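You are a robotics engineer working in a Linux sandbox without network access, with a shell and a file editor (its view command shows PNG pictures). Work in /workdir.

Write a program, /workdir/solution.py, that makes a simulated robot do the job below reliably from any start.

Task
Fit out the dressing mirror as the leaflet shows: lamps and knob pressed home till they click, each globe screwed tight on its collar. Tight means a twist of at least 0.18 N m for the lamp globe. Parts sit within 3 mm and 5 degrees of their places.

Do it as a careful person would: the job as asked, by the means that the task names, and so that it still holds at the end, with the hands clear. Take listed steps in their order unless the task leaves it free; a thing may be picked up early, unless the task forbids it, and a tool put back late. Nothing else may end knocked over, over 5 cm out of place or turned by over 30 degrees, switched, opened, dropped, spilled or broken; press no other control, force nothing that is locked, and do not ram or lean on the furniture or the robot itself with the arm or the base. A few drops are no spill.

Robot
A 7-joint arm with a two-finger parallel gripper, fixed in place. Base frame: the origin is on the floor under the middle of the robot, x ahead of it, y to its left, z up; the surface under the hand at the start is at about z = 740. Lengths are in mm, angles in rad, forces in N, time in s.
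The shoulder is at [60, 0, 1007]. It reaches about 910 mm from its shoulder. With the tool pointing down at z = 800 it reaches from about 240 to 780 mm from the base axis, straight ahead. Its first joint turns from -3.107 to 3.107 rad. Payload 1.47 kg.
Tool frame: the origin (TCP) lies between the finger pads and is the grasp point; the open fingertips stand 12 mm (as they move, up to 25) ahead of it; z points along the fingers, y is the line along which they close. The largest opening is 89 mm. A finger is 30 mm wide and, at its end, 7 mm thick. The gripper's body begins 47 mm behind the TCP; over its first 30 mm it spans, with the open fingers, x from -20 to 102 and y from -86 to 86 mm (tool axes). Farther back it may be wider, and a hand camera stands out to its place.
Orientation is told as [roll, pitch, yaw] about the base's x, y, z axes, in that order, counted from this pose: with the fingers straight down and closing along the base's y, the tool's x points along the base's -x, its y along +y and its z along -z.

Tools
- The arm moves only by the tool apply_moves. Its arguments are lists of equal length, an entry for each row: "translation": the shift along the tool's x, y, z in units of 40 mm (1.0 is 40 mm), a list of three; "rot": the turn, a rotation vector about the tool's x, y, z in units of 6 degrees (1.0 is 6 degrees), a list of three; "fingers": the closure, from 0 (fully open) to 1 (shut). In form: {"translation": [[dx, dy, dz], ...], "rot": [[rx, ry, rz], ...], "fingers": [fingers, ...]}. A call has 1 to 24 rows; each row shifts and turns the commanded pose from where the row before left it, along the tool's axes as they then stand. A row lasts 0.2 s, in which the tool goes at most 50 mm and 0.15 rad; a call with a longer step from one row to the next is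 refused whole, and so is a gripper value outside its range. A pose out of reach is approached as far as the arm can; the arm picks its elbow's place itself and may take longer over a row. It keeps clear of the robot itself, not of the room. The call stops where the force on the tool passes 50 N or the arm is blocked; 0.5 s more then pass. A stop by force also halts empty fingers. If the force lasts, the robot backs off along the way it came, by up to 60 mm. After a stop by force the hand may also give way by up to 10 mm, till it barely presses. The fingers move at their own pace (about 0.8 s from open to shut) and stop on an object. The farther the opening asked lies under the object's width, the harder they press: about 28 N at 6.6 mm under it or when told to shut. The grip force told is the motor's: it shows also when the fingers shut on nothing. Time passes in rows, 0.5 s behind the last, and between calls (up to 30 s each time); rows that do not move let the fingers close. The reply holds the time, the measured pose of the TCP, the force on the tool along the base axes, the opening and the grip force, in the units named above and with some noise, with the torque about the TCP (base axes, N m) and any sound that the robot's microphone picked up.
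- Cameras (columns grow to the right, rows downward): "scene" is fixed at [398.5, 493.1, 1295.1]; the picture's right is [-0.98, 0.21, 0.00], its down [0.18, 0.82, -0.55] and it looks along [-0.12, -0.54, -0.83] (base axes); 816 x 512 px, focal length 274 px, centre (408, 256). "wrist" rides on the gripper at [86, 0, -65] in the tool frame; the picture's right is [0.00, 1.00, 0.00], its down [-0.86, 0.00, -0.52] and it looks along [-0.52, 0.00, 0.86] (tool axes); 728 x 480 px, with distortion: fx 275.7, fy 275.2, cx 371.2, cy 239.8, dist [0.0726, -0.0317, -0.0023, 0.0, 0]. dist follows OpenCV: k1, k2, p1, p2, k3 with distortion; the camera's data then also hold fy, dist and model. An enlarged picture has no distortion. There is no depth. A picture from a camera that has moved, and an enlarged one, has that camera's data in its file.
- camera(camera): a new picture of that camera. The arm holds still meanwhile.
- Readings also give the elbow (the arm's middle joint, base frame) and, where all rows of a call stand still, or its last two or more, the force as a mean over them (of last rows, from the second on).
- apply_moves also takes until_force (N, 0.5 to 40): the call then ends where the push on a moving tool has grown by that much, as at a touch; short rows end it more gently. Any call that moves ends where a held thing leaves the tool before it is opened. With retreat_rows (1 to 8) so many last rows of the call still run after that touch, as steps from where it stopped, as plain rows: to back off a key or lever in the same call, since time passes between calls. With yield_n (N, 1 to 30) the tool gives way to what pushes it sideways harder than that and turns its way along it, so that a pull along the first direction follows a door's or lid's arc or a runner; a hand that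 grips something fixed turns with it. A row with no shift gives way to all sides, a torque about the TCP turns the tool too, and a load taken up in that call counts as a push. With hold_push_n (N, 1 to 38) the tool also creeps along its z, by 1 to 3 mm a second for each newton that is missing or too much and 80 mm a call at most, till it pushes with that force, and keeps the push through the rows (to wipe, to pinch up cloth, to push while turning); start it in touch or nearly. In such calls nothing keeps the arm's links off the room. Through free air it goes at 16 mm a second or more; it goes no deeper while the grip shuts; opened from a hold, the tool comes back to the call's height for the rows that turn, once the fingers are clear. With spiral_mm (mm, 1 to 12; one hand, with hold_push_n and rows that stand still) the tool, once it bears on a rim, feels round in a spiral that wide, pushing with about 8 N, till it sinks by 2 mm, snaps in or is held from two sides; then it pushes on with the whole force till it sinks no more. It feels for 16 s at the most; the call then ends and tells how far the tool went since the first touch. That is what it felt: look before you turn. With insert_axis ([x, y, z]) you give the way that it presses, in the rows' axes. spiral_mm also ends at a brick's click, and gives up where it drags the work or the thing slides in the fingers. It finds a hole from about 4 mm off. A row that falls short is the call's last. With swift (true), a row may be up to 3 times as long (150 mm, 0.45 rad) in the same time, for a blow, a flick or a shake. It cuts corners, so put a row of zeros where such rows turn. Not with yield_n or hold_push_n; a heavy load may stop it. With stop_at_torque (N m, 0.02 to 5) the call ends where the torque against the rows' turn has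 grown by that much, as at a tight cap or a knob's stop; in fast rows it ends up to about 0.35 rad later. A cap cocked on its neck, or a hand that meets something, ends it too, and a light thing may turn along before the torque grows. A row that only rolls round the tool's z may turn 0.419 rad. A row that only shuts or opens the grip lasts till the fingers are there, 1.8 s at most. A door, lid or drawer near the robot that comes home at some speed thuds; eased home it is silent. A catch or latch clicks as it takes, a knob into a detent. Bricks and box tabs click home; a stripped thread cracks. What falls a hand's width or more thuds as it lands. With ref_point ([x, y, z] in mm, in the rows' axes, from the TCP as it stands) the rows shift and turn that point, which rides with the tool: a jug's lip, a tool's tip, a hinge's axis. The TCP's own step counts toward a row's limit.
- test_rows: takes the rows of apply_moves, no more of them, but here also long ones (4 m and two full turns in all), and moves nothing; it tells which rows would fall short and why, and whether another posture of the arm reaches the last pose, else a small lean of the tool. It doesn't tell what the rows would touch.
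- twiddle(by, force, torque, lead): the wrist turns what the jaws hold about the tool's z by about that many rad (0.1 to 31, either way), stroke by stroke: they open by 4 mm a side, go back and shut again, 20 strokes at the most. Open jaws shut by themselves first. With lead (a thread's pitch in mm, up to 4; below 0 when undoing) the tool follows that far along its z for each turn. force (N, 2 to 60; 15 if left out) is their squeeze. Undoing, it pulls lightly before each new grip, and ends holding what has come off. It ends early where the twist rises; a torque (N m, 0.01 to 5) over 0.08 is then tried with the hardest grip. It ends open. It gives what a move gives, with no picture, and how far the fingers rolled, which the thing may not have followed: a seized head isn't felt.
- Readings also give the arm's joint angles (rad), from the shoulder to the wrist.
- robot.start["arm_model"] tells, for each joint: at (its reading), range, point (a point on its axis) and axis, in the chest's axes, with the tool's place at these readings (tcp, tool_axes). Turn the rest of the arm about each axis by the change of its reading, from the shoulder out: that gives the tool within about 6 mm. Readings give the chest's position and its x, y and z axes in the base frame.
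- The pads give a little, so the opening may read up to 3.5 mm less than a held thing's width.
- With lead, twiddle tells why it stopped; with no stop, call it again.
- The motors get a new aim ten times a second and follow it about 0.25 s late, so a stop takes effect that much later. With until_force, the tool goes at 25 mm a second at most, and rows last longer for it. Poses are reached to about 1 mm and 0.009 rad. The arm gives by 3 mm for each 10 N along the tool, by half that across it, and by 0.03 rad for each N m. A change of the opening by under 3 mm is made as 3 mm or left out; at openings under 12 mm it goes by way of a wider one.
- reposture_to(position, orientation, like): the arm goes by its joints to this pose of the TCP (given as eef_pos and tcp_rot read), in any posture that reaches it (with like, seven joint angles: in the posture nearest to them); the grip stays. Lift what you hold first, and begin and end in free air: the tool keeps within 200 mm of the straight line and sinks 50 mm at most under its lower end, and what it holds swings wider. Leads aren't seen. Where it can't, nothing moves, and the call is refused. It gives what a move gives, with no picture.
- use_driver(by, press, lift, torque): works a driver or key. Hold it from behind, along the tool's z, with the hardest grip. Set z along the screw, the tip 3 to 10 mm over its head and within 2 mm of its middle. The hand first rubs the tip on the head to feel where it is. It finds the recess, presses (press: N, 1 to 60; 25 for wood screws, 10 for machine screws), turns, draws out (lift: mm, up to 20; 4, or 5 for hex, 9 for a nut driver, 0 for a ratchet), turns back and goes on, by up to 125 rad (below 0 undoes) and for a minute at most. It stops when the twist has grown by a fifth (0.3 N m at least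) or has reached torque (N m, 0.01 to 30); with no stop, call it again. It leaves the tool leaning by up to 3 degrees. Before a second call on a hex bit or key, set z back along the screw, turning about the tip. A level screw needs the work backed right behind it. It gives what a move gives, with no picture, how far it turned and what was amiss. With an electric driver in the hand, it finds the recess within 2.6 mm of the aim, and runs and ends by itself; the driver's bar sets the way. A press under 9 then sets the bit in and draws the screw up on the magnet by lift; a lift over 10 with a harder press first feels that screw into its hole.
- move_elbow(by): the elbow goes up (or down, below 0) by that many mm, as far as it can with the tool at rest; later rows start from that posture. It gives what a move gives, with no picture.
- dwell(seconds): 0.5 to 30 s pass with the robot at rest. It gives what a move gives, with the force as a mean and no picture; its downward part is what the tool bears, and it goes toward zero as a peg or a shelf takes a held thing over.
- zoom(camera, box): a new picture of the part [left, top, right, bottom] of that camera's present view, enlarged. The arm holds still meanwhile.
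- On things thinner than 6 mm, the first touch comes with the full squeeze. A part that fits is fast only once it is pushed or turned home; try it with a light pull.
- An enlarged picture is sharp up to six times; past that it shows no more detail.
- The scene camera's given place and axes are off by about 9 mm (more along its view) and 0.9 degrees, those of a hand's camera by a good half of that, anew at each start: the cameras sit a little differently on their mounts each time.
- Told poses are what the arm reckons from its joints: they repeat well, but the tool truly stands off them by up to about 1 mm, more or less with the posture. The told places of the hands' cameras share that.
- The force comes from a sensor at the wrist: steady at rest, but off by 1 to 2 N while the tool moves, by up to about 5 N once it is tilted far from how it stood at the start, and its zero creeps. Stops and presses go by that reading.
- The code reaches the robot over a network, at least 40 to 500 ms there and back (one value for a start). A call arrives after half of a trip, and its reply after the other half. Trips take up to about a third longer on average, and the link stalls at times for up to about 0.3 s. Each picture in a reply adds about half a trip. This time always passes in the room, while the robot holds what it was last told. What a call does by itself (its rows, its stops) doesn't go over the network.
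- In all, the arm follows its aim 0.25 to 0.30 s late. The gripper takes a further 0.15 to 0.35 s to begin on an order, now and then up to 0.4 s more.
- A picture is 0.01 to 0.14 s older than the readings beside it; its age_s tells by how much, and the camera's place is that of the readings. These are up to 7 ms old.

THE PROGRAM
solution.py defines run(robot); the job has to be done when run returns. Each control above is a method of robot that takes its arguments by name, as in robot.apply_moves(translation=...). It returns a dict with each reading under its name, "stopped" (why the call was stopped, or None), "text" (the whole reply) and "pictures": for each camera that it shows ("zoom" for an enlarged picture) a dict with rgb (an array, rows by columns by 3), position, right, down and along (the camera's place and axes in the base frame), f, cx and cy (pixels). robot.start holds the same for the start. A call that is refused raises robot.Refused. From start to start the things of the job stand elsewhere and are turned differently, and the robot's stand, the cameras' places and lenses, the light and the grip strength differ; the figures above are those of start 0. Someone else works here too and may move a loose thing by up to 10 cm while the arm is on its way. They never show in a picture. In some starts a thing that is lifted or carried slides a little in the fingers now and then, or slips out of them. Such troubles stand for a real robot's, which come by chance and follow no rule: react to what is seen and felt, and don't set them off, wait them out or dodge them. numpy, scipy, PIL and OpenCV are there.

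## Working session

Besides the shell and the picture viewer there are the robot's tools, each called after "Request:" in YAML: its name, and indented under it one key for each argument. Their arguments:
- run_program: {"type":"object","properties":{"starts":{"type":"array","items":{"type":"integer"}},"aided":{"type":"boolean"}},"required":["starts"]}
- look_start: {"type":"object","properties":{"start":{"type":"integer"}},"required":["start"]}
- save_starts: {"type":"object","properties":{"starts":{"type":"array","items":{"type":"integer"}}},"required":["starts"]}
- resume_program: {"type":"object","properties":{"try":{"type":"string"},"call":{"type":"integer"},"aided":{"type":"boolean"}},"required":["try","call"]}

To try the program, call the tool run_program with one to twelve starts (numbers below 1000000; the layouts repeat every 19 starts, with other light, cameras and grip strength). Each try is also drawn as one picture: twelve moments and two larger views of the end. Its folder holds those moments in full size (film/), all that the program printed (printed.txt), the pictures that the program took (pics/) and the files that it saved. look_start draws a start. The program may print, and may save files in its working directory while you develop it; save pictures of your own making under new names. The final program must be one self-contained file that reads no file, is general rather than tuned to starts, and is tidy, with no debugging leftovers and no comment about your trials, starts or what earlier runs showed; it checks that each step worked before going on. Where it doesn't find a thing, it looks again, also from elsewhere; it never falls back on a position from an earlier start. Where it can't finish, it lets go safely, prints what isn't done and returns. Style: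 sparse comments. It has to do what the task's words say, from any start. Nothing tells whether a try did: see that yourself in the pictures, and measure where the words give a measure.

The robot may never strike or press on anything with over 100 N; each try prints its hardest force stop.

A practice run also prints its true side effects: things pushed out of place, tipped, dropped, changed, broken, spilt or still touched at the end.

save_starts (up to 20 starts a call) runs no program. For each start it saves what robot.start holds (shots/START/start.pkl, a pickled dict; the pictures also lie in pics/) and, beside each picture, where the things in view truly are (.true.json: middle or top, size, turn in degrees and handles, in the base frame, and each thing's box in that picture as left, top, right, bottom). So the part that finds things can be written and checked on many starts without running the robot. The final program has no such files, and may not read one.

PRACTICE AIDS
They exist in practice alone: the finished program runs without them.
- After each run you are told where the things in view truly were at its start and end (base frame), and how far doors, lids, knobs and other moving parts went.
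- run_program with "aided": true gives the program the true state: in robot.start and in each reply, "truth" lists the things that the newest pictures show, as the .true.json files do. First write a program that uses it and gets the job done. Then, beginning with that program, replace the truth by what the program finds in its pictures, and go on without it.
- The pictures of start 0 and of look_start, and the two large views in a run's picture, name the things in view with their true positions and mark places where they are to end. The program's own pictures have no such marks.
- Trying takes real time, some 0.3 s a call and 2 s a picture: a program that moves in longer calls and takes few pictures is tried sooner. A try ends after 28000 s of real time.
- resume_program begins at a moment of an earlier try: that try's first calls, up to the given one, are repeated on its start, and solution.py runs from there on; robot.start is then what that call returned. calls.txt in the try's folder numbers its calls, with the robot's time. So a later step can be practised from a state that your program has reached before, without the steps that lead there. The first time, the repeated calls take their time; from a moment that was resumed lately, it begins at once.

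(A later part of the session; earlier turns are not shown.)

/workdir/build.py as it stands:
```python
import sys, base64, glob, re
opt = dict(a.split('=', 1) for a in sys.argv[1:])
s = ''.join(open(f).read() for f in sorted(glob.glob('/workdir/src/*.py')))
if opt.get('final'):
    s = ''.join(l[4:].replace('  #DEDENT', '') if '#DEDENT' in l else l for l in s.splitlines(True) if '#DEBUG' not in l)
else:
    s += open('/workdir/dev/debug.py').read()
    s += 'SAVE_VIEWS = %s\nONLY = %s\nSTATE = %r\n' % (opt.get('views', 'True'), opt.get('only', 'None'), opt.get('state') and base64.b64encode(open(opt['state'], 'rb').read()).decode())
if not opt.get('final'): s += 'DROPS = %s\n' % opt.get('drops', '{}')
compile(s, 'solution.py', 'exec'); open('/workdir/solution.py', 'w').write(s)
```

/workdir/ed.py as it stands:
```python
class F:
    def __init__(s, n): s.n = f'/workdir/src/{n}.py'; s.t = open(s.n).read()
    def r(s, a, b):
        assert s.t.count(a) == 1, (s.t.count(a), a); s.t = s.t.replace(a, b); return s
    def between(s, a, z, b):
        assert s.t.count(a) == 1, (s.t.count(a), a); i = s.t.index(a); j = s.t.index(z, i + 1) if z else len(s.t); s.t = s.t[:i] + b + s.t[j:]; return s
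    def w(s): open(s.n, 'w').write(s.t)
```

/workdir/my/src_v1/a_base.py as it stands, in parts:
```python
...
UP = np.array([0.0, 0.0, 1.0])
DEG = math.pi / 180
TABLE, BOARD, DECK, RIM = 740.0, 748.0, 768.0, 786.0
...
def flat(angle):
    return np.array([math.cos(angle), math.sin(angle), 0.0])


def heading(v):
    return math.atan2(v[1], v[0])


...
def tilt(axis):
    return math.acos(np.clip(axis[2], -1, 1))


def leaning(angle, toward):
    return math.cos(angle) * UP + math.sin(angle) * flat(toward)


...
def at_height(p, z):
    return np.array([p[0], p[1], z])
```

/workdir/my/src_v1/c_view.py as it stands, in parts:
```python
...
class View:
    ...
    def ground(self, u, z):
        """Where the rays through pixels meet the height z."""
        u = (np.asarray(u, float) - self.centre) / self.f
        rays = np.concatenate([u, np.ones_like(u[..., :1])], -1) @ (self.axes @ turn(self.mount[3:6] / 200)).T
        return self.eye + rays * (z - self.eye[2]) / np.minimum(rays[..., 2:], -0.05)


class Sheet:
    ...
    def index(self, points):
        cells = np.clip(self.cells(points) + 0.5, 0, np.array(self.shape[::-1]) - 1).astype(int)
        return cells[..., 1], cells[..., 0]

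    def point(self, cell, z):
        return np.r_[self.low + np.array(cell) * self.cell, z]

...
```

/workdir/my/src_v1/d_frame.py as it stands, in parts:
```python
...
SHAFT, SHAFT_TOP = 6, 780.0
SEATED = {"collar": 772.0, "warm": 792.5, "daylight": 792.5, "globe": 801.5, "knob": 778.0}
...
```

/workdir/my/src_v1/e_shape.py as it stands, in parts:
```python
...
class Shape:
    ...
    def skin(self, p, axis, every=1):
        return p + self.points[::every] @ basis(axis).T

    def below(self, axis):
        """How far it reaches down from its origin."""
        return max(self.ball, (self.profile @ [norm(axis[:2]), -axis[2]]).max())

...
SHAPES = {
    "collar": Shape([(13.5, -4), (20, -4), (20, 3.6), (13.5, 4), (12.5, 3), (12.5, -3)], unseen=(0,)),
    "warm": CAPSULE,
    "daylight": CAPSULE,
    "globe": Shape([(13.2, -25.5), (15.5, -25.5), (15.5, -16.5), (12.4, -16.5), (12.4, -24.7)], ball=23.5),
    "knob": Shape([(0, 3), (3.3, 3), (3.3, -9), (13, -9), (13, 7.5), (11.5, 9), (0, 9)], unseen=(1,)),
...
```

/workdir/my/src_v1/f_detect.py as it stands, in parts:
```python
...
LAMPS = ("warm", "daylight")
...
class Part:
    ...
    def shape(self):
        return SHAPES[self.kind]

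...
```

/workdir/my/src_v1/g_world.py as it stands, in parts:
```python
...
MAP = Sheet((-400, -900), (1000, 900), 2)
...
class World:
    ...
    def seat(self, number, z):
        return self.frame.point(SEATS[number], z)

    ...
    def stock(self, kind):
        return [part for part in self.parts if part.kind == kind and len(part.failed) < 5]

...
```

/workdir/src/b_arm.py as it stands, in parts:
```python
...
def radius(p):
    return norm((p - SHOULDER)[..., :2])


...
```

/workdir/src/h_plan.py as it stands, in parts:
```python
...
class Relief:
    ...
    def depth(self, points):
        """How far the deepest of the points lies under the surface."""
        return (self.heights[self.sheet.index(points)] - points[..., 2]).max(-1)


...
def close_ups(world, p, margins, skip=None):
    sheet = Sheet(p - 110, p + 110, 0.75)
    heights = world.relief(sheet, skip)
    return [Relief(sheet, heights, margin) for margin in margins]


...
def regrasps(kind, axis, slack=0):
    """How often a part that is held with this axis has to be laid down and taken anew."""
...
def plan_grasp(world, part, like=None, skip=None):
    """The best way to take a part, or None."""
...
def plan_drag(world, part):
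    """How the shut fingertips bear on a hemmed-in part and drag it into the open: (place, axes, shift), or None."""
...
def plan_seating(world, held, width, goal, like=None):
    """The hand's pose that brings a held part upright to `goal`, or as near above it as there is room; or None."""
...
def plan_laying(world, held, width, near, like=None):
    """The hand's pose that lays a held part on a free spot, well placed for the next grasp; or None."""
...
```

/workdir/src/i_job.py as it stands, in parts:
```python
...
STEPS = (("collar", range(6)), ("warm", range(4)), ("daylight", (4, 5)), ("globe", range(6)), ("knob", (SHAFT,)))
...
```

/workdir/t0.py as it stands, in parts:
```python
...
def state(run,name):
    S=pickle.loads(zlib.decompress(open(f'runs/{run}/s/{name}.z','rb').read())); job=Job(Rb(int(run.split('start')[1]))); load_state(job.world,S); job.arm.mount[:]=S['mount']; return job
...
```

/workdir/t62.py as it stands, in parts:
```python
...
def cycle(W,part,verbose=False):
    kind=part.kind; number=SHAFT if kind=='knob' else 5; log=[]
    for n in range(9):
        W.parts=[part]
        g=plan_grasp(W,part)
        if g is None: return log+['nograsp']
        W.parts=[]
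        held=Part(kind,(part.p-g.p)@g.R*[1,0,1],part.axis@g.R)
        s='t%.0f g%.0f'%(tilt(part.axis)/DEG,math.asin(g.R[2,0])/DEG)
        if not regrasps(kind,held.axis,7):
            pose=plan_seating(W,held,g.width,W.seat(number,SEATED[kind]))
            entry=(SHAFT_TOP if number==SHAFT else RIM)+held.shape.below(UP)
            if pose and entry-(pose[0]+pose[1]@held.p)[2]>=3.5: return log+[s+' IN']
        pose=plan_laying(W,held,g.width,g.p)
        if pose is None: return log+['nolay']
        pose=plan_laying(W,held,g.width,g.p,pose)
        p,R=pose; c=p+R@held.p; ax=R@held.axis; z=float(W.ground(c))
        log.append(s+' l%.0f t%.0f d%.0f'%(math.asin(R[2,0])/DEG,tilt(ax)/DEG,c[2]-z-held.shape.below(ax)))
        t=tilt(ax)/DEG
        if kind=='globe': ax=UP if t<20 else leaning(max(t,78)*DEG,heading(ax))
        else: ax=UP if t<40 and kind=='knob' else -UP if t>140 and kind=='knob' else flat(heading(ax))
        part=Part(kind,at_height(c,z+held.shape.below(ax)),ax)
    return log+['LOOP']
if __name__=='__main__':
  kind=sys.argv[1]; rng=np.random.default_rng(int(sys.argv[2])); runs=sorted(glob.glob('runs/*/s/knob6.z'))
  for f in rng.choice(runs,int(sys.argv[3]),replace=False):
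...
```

```bash
cd /workdir && cat > t63.py <<'E'
from t0 import *
def cycle(W,part,number):
    kind=part.kind; log=[]; others=list(W.parts)
    for n in range(6):
        W.parts=others+[part]
        g=plan_grasp(W,part)
        if g is None: return log+['nograsp '+str(bool(plan_drag(W,part)))]
        W.parts=list(others)
        held=Part(kind,(part.p-g.p)@g.R*[1,0,1],part.axis@g.R)
        if kind=='collar' and held.axis[2]>0: held.axis=-held.axis
        s='t%.0f g%.0f'%(tilt(part.axis)/DEG,math.asin(g.R[2,0])/DEG)
        if not regrasps(kind,held.axis,7):
            pose=plan_seating(W,held,g.width,W.seat(number,SEATED[kind]))
            entry=(SHAFT_TOP if number==SHAFT else RIM)+held.shape.below(UP)
            if pose and entry-(pose[0]+pose[1]@held.p)[2]>=3.5: return log+[s+' IN']
        pose=plan_laying(W,held,g.width,g.p)
        if pose is None: return log+['nolay']
        pose=plan_laying(W,held,g.width,g.p,pose)
        if pose is None: return log+['nolay2']
        p,R=pose; c=p+R@held.p; ax=R@held.axis; z=float(W.ground(c))
        log.append(s+' l%.0f t%.0f d%.0f'%(math.asin(R[2,0])/DEG,tilt(ax)/DEG,c[2]-z-held.shape.below(ax)))
        t=tilt(ax)/DEG
        if kind=='globe': ax=UP if t<20 else leaning(max(t,78)*DEG,heading(ax))
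        else: ax=flat(heading(ax)) if kind in LAMPS or 40<t<140 else UP if t<40 or kind=='collar' else -UP
        part=Part(kind,at_height(c,z+held.shape.below(ax)),ax)
    return log+['LOOP']
rng=np.random.default_rng(int(sys.argv[1])); runs=[f.split('/')[1] for f in sorted(glob.glob('runs/*/s/knob6.z')) if len(glob.glob(os.path.dirname(f)+'/*.z'))==19]
while True:
    run=rng.choice(runs); kind,numbers=STEPS[rng.choice(5,p=[.15,.3,.2,.25,.1])]; number=int(rng.choice(list(numbers)))
    job=state(run,kind+str(number)); W=job.world
    if not W.stock(kind): continue
    W.parts.remove(W.stock(kind)[0])
    while True:
        t={'knob':rng.choice([90,90,180]),'collar':rng.choice([0,90]),'globe':rng.uniform(75,180)}.get(kind,90)
        ax=leaning(t*DEG,rng.uniform(0,7)); p=W.frame.point(rng.uniform(-1,1,2)*[190,420],0); sh=SHAPES[kind]
        p[2]=float(W.ground(p))+sh.below(ax)
        if W.top[MAP.index(p)] and 330<radius(p)<760 and close_ups(W,p,(1,))[0].depth(sh.skin(p,ax))<0.5: break
    t=time.time()
    print(run,kind,number,'r%.0f z%.0f'%(radius(p),W.ground(p)),' | '.join(cycle(W,Part(kind,p,ax),number)),'%.0fs'%(time.time()-t),flush=True)
E
(OMP_NUM_THREADS=1 timeout 400 python3 t63.py 1 > my/k1.txt & OMP_NUM_THREADS=1 timeout 400 python3 t63.py 2 > my/k2.txt; wait); cat my/k1.txt my/k2.txt | wc -l;  cat my/k1.txt my/k2.txt | grep -v " IN " | cut -c1-170; cat my/k?.txt | grep " IN " | awk -F'|' '{split($1,a," "); print a[2], NF}' | sort | uniq -c
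```

```text
407
042_start25 collar 2 r568 z748 t90 g25 l25 t90 d0 | t90 g-35 l-35 t90 d0 | t90 g-35 l-35 t90 d0 | t90 g-35 l-35 t90 d0 | t90 g-35 l-35 t90 d0 | t90 g-35 l-35 t90 d0 | LOO
042_start32 collar 0 r713 z740 t90 g25 l25 t90 d0 | t90 g-35 l-35 t90 d0 | t90 g-35 l-35 t90 d0 | t90 g-35 l-35 t90 d0 | t90 g-35 l-35 t90 d0 | t90 g-35 l-35 t90 d0 | LOO
029_start3 collar 5 r690 z740 t90 g0 l0 t90 d0 | t90 g-35 l-35 t90 d0 | t90 g-35 l-35 t90 d0 | t90 g-35 l-35 t90 d0 | t90 g-35 l-35 t90 d0 | t90 g-35 l-35 t90 d0 | LOOP 8
026_start0 collar 2 r408 z768 t90 g-35 l-35 t90 d0 | t90 g-35 l-35 t90 d0 | t90 g-35 l-35 t90 d0 | t90 g-35 l-35 t90 d0 | t90 g-35 l-35 t90 d0 | t90 g-35 l-35 t90 d0 | LO
042_start32 daylight 4 r739 z740 nograsp True 2s
045_start38 collar 4 r704 z740 t90 g0 l0 t90 d0 | t90 g-35 l-35 t90 d0 | t90 g-35 l-35 t90 d0 | t90 g-35 l-35 t90 d0 | t90 g-35 l-35 t90 d0 | t90 g-35 l-35 t90 d0 | LOOP 
046_start71 collar 2 r392 z740 t90 g-12 l-12 t90 d0 | t90 g-35 l-35 t90 d0 | t90 g-35 l-35 t90 d0 | t90 g-35 l-35 t90 d0 | t90 g-35 l-35 t90 d0 | t90 g-35 l-35 t90 d0 | L
035_start11 collar 5 r602 z768 t90 g0 l0 t90 d0 | t90 g-35 l-35 t90 d0 | t90 g-35 l-35 t90 d0 | t90 g-35 l-35 t90 d0 | t90 g-35 l-35 t90 d0 | t90 g-35 l-35 t90 d0 | LOOP 
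042_start28 collar 5 r618 z740 nograsp True 1s
045_start38 collar 2 r422 z748 t90 g0 l0 t90 d0 | t90 g-35 l-35 t90 d0 | t90 g-35 l-35 t90 d0 | t90 g-35 l-35 t90 d0 | t90 g-35 l-35 t90 d0 | t90 g-35 l-35 t90 d0 | LOOP 
035_start7 daylight 4 r731 z740 nograsp False 1s
021_start0 collar 5 r570 z748 t90 g-12 l-12 t90 d0 | t90 g-35 l-35 t90 d0 | t90 g-35 l-35 t90 d0 | t90 g-35 l-35 t90 d0 | t90 g-35 l-35 t90 d0 | t90 g-35 l-35 t90 d0 | LO
038_start14 collar 3 r623 z748 nograsp True 2s
029_start3 globe 4 r755 z740 nograsp True 1s
041_start1 knob 6 r713 z740 nograsp False 9s
042_start31 globe 5 r740 z740 nograsp True 2s
021_start0 collar 3 r617 z768 t90 g0 l0 t90 d0 | t90 g-35 l-35 t90 d0 | t90 g-35 l-35 t90 d0 | t90 g-35 l-35 t90 d0 | t90 g-35 l-35 t90 d0 | t90 g-35 l-35 t90 d0 | LOOP 9
026_start0 collar 4 r676 z748 t90 g0 l0 t90 d0 | t90 g-35 l-35 t90 d0 | t90 g-35 l-35 t90 d0 | t90 g-35 l-35 t90 d0 | t90 g-35 l-35 t90 d0 | t90 g-35 l-35 t90 d0 | LOOP 9
045_start38 collar 4 r394 z748 t90 g-35 l-35 t90 d0 | t90 g-35 l-35 t90 d0 | t90 g-35 l-35 t90 d0 | t90 g-35 l-35 t90 d0 | t90 g-35 l-35 t90 d0 | t90 g-35 l-35 t90 d0 | L
035_start11 collar 1 r540 z748 t90 g-12 l-12 t90 d0 | t90 g-35 l-35 t90 d0 | t90 g-35 l-35 t90 d0 | t90 g-35 l-35 t90 d0 | t90 g-35 l-35 t90 d0 | t90 g-35 l-35 t90 d0 | L
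042_start25 collar 2 r372 z740 t90 g-12 l-12 t90 d0 | t90 g-35 l-35 t90 d0 | t90 g-35 l-35 t90 d0 | t90 g-35 l-35 t90 d0 | t90 g-35 l-35 t90 d0 | t90 g-35 l-35 t90 d0 | L
041_start1 globe 4 r717 z740 nograsp True 3s
045_start38 globe 2 r749 z740 nograsp True 3s
038_start14 collar 5 r586 z768 t90 g-35 l-35 t90 d0 | t90 g-35 l-35 t90 d0 | t90 g-35 l-35 t90 d0 | t90 g-35 l-35 t90 d0 | t90 g-35 l-35 t90 d0 | t90 g-35 l-35 t90 d0 | L
042_start32 knob 6 r750 z740 nograsp True 1s
035_start7 knob 6 r718 z740 nograsp True 1s
035_start10 knob 6 r744 z740 nograsp True 1s
041_start4 knob 6 r692 z740 nograsp False 0s
045_start46 collar 4 r736 z740 t90 g25 l25 t90 d0 | t90 g-35 l-35 t90 d0 | t90 g-35 l-35 t90 d0 | t90 g-35 l-35 t90 d0 | t90 g-35 l-35 t90 d0 | t90 g-35 l-35 t90 d0 | LOO
021_start0 collar 1 r378 z748 t90 g0 l0 t90 d0 | t90 g-35 l-35 t90 d0 | t90 g-35 l-35 t90 d0 | t90 g-35 l-35 t90 d0 | t90 g-35 l-35 t90 d0 | t90 g-35 l-35 t90 d0 | LOOP 9
035_start8 collar 4 r426 z740 t90 g0 l0 t90 d0 | t90 g-35 l-35 t90 d0 | t90 g-35 l-35 t90 d0 | t90 g-35 l-35 t90 d0 | t90 g-35 l-35 t90 d0 | t90 g-35 l-35 t90 d0 | LOOP 8
045_start46 knob 6 r422 z740 nograsp True 1s
035_start11 collar 0 r605 z748 t90 g0 l0 t90 d0 | t90 g-35 l-35 t90 d0 | t90 g-35 l-35 t90 d0 | t90 g-35 l-35 t90 d0 | t90 g-35 l-35 t90 d0 | t90 g-35 l-35 t90 d0 | LOOP 
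042_start28 collar 2 r334 z740 t90 g-35 l-35 t90 d0 | t90 g-35 l-35 t90 d0 | t90 g-35 l-35 t90 d0 | t90 g-35 l-35 t90 d0 | t90 g-35 l-35 t90 d0 | t90 g-35 l-35 t90 d0 | L
046_start71 collar 3 r636 z768 t90 g38 l38 t90 d0 | t90 g-35 l-35 t90 d0 | t90 g-35 l-35 t90 d0 | t90 g-35 l-35 t90 d0 | t90 g-35 l-35 t90 d0 | t90 g-35 l-35 t90 d0 | LOO
026_start5 collar 2 r639 z740 nograsp True 1s
046_start71 collar 4 r445 z748 nograsp True 2s
038_start14 collar 4 r641 z740 t90 g0 l0 t90 d0 | t90 g-35 l-35 t90 d0 | t90 g-35 l-35 t90 d0 | t90 g-35 l-35 t90 d0 | t90 g-35 l-35 t90 d0 | t90 g-35 l-35 t90 d0 | LOOP 
035_start10 collar 0 r600 z768 t90 g-35 l-35 t90 d0 | t90 g-35 l-35 t90 d0 | t90 g-35 l-35 t90 d0 | t90 g-35 l-35 t90 d0 | t90 g-35 l-35 t90 d0 | t90 g-35 l-35 t90 d0 | L
038_start15 collar 3 r726 z740 nograsp True 1s
042_start31 collar 2 r745 z740 t90 g-35 l-35 t90 d0 | t90 g-35 l-35 t90 d0 | t90 g-35 l-35 t90 d0 | t90 g-35 l-35 t90 d0 | t90 g-35 l-35 t90 d0 | t90 g-35 l-35 t90 d0 | L
     28 collar 1
      1 collar 2
     44 daylight 1
     49 daylight 2
      8 globe 2
     68 globe 3
      4 globe 4
      1 knob 1
     13 knob 2
     29 knob 3
      1 knob 4
     53 warm 1
     66 warm 2
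      1 warm 3
```

```bash
cd /workdir && grep -n '"collar": Shape' src/e_shape.py | cut -c1-200; python3 - <<'E'
from ed import F
F('h_plan').r('''if part.kind == "knob" and regrasps(part.kind, axis) == 1:''','''if part.kind in ("collar", "knob") and regrasps(part.kind, axis) == 1:''').w()
E
sed -i 's/p=\[.15,.3,.2,.25,.1\]/p=eval(sys.argv[2])/; s/rng.choice(\[0,90\])/rng.choice([0,90,90])/' t63.py
(OMP_NUM_THREADS=1 timeout 60 python3 t63.py 1 "[1,0,0,0,0]" > my/k1.txt & OMP_NUM_THREADS=1 timeout 60 python3 t63.py 2 "[1,0,0,0,0]" > my/k2.txt; wait); cat my/k1.txt my/k2.txt | cut -c1-150 | head -40
```

```text
58:    "collar": Shape([(13.5, -4), (20, -4), (20, 3.6), (13.5, 4), (12.5, 3), (12.5, -3)], unseen=(0,)),
041_start17 collar 3 r595 z748 t0 g0 IN 1s
035_start7 collar 2 r599 z748 t0 g0 IN 1s
029_start3 collar 1 r475 z740 t0 g0 IN 1s
035_start8 collar 3 r433 z740 t0 g0 IN 1s
041_start17 collar 4 r607 z748 t90 g0 l0 t90 d0 | t90 g-35 l55 t0 d6 | t0 g0 IN 3s
041_start17 collar 3 r537 z768 t90 g60 IN 0s
046_start71 collar 4 r546 z748 t90 g0 l0 t90 d0 | t90 g-35 l55 t0 d6 | t0 g0 IN 3s
038_start14 collar 1 r532 z740 t90 g0 l0 t90 d0 | t90 g-35 l-35 t90 d0 | t90 g-35 l55 t0 d6 | t0 g0 IN 4s
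045_start46 collar 0 r648 z748 t90 g0 l0 t90 d0 | t90 g-35 l55 t0 d6 | t0 g0 IN 3s
042_start35 collar 2 r573 z748 t90 g0 l0 t90 d0 | t90 g-35 l55 t0 d6 | t0 g0 IN 3s
035_start8 collar 0 r701 z748 t0 g0 IN 1s
042_start21 collar 2 r696 z740 t90 g12 l12 t90 d0 | t90 g-35 l55 t0 d6 | t0 g0 IN 3s
026_start5 collar 4 r495 z768 t90 g-35 l55 t0 d6 | t0 g0 IN 1s
041_start17 collar 5 r561 z748 t90 g-12 l-12 t90 d0 | t90 g-35 l55 t0 d6 | t0 g0 IN 3s
035_start7 collar 0 r639 z748 t90 g25 l25 t90 d0 | t90 g-35 l55 t0 d6 | t0 g0 IN 3s
026_start5 collar 5 r614 z740 t0 g0 IN 1s
045_start53 collar 2 r637 z768 t90 g60 IN 0s
038_start14 collar 2 r547 z748 t0 g0 IN 1s
045_start46 collar 2 r521 z768 t90 g60 IN 0s
042_start35 collar 0 r648 z740 t90 g25 l25 t90 d0 | t90 g-35 l55 t0 d6 | t0 g0 IN 3s
041_start4 collar 0 r610 z748 t0 g0 IN 1s
042_start36 collar 0 r516 z748 t0 g0 IN 1s
041_start17 collar 1 r445 z748 t90 g0 l0 t90 d0 | t90 g-35 l55 t0 d6 | t0 g0 IN 3s
042_start28 collar 2 r583 z740 t90 g0 l0 t90 d0 | t90 g-35 l55 t0 d6 | t0 g0 IN 3s
042_start32 collar 4 r489 z768 t90 g-35 l-35 t90 d0 | t90 g-35 l55 t0 d6 | t0 g0 IN 3s
026_start0 collar 2 r391 z748 t0 g0 IN 1s
041_start18 collar 5 r667 z740 t0 g0 IN 1s
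041_start18 collar 4 r380 z740 t90 g-12 l-12 t90 d0 | t90 g-35 l55 t0 d6 | t0 g0 IN 3s
041_start17 collar 3 r708 z740 t90 g-12 l-12 t90 d0 | t90 g-35 l55 t0 d6 | t0 g0 IN 3s
045_start53 collar 5 r397 z740 t0 g0 IN 1s
041_start18 collar 0 r600 z768 t0 g0 IN 1s
038_start14 collar 4 r529 z748 t0 g0 IN 1s
038_start14 collar 4 r545 z768 t90 g-35 l55 t0 d12 | t0 g0 IN 1s
038_start14 collar 2 r700 z740 t0 g0 IN 1s
042_start31 collar 1 r511 z768 t90 g-35 l55 t0 d8 | t0 g0 IN 1s
026_start0 collar 2 r408 z768 t90 g-35 l55 t0 d6 | t0 g0 IN 1s
046_start71 collar 3 r647 z748 t90 g0 l0 t90 d0 | t90 g-35 l55 t0 d6 | t0 g0 IN 3s
042_start36 collar 1 r654 z740 t90 g0 l0 t90 d0 | t90 g-35 l55 t0 d6 | t0 g0 IN 3s
045_start46 collar 0 r560 z768 t90 g25 l25 t90 d0 | t90 g-35 l55 t0 d6 | t0 g0 IN 3s
045_start53 collar 2 r469 z768 t90 g-35 l55 t0 d2 | t0 g0 IN 1s
```

```bash
cd /workdir && python3 build.py "drops={'knob6':False}" && df -h /workdir | tail -1
```

```text
/dev/vda        252G   11G   71G  13% /
```

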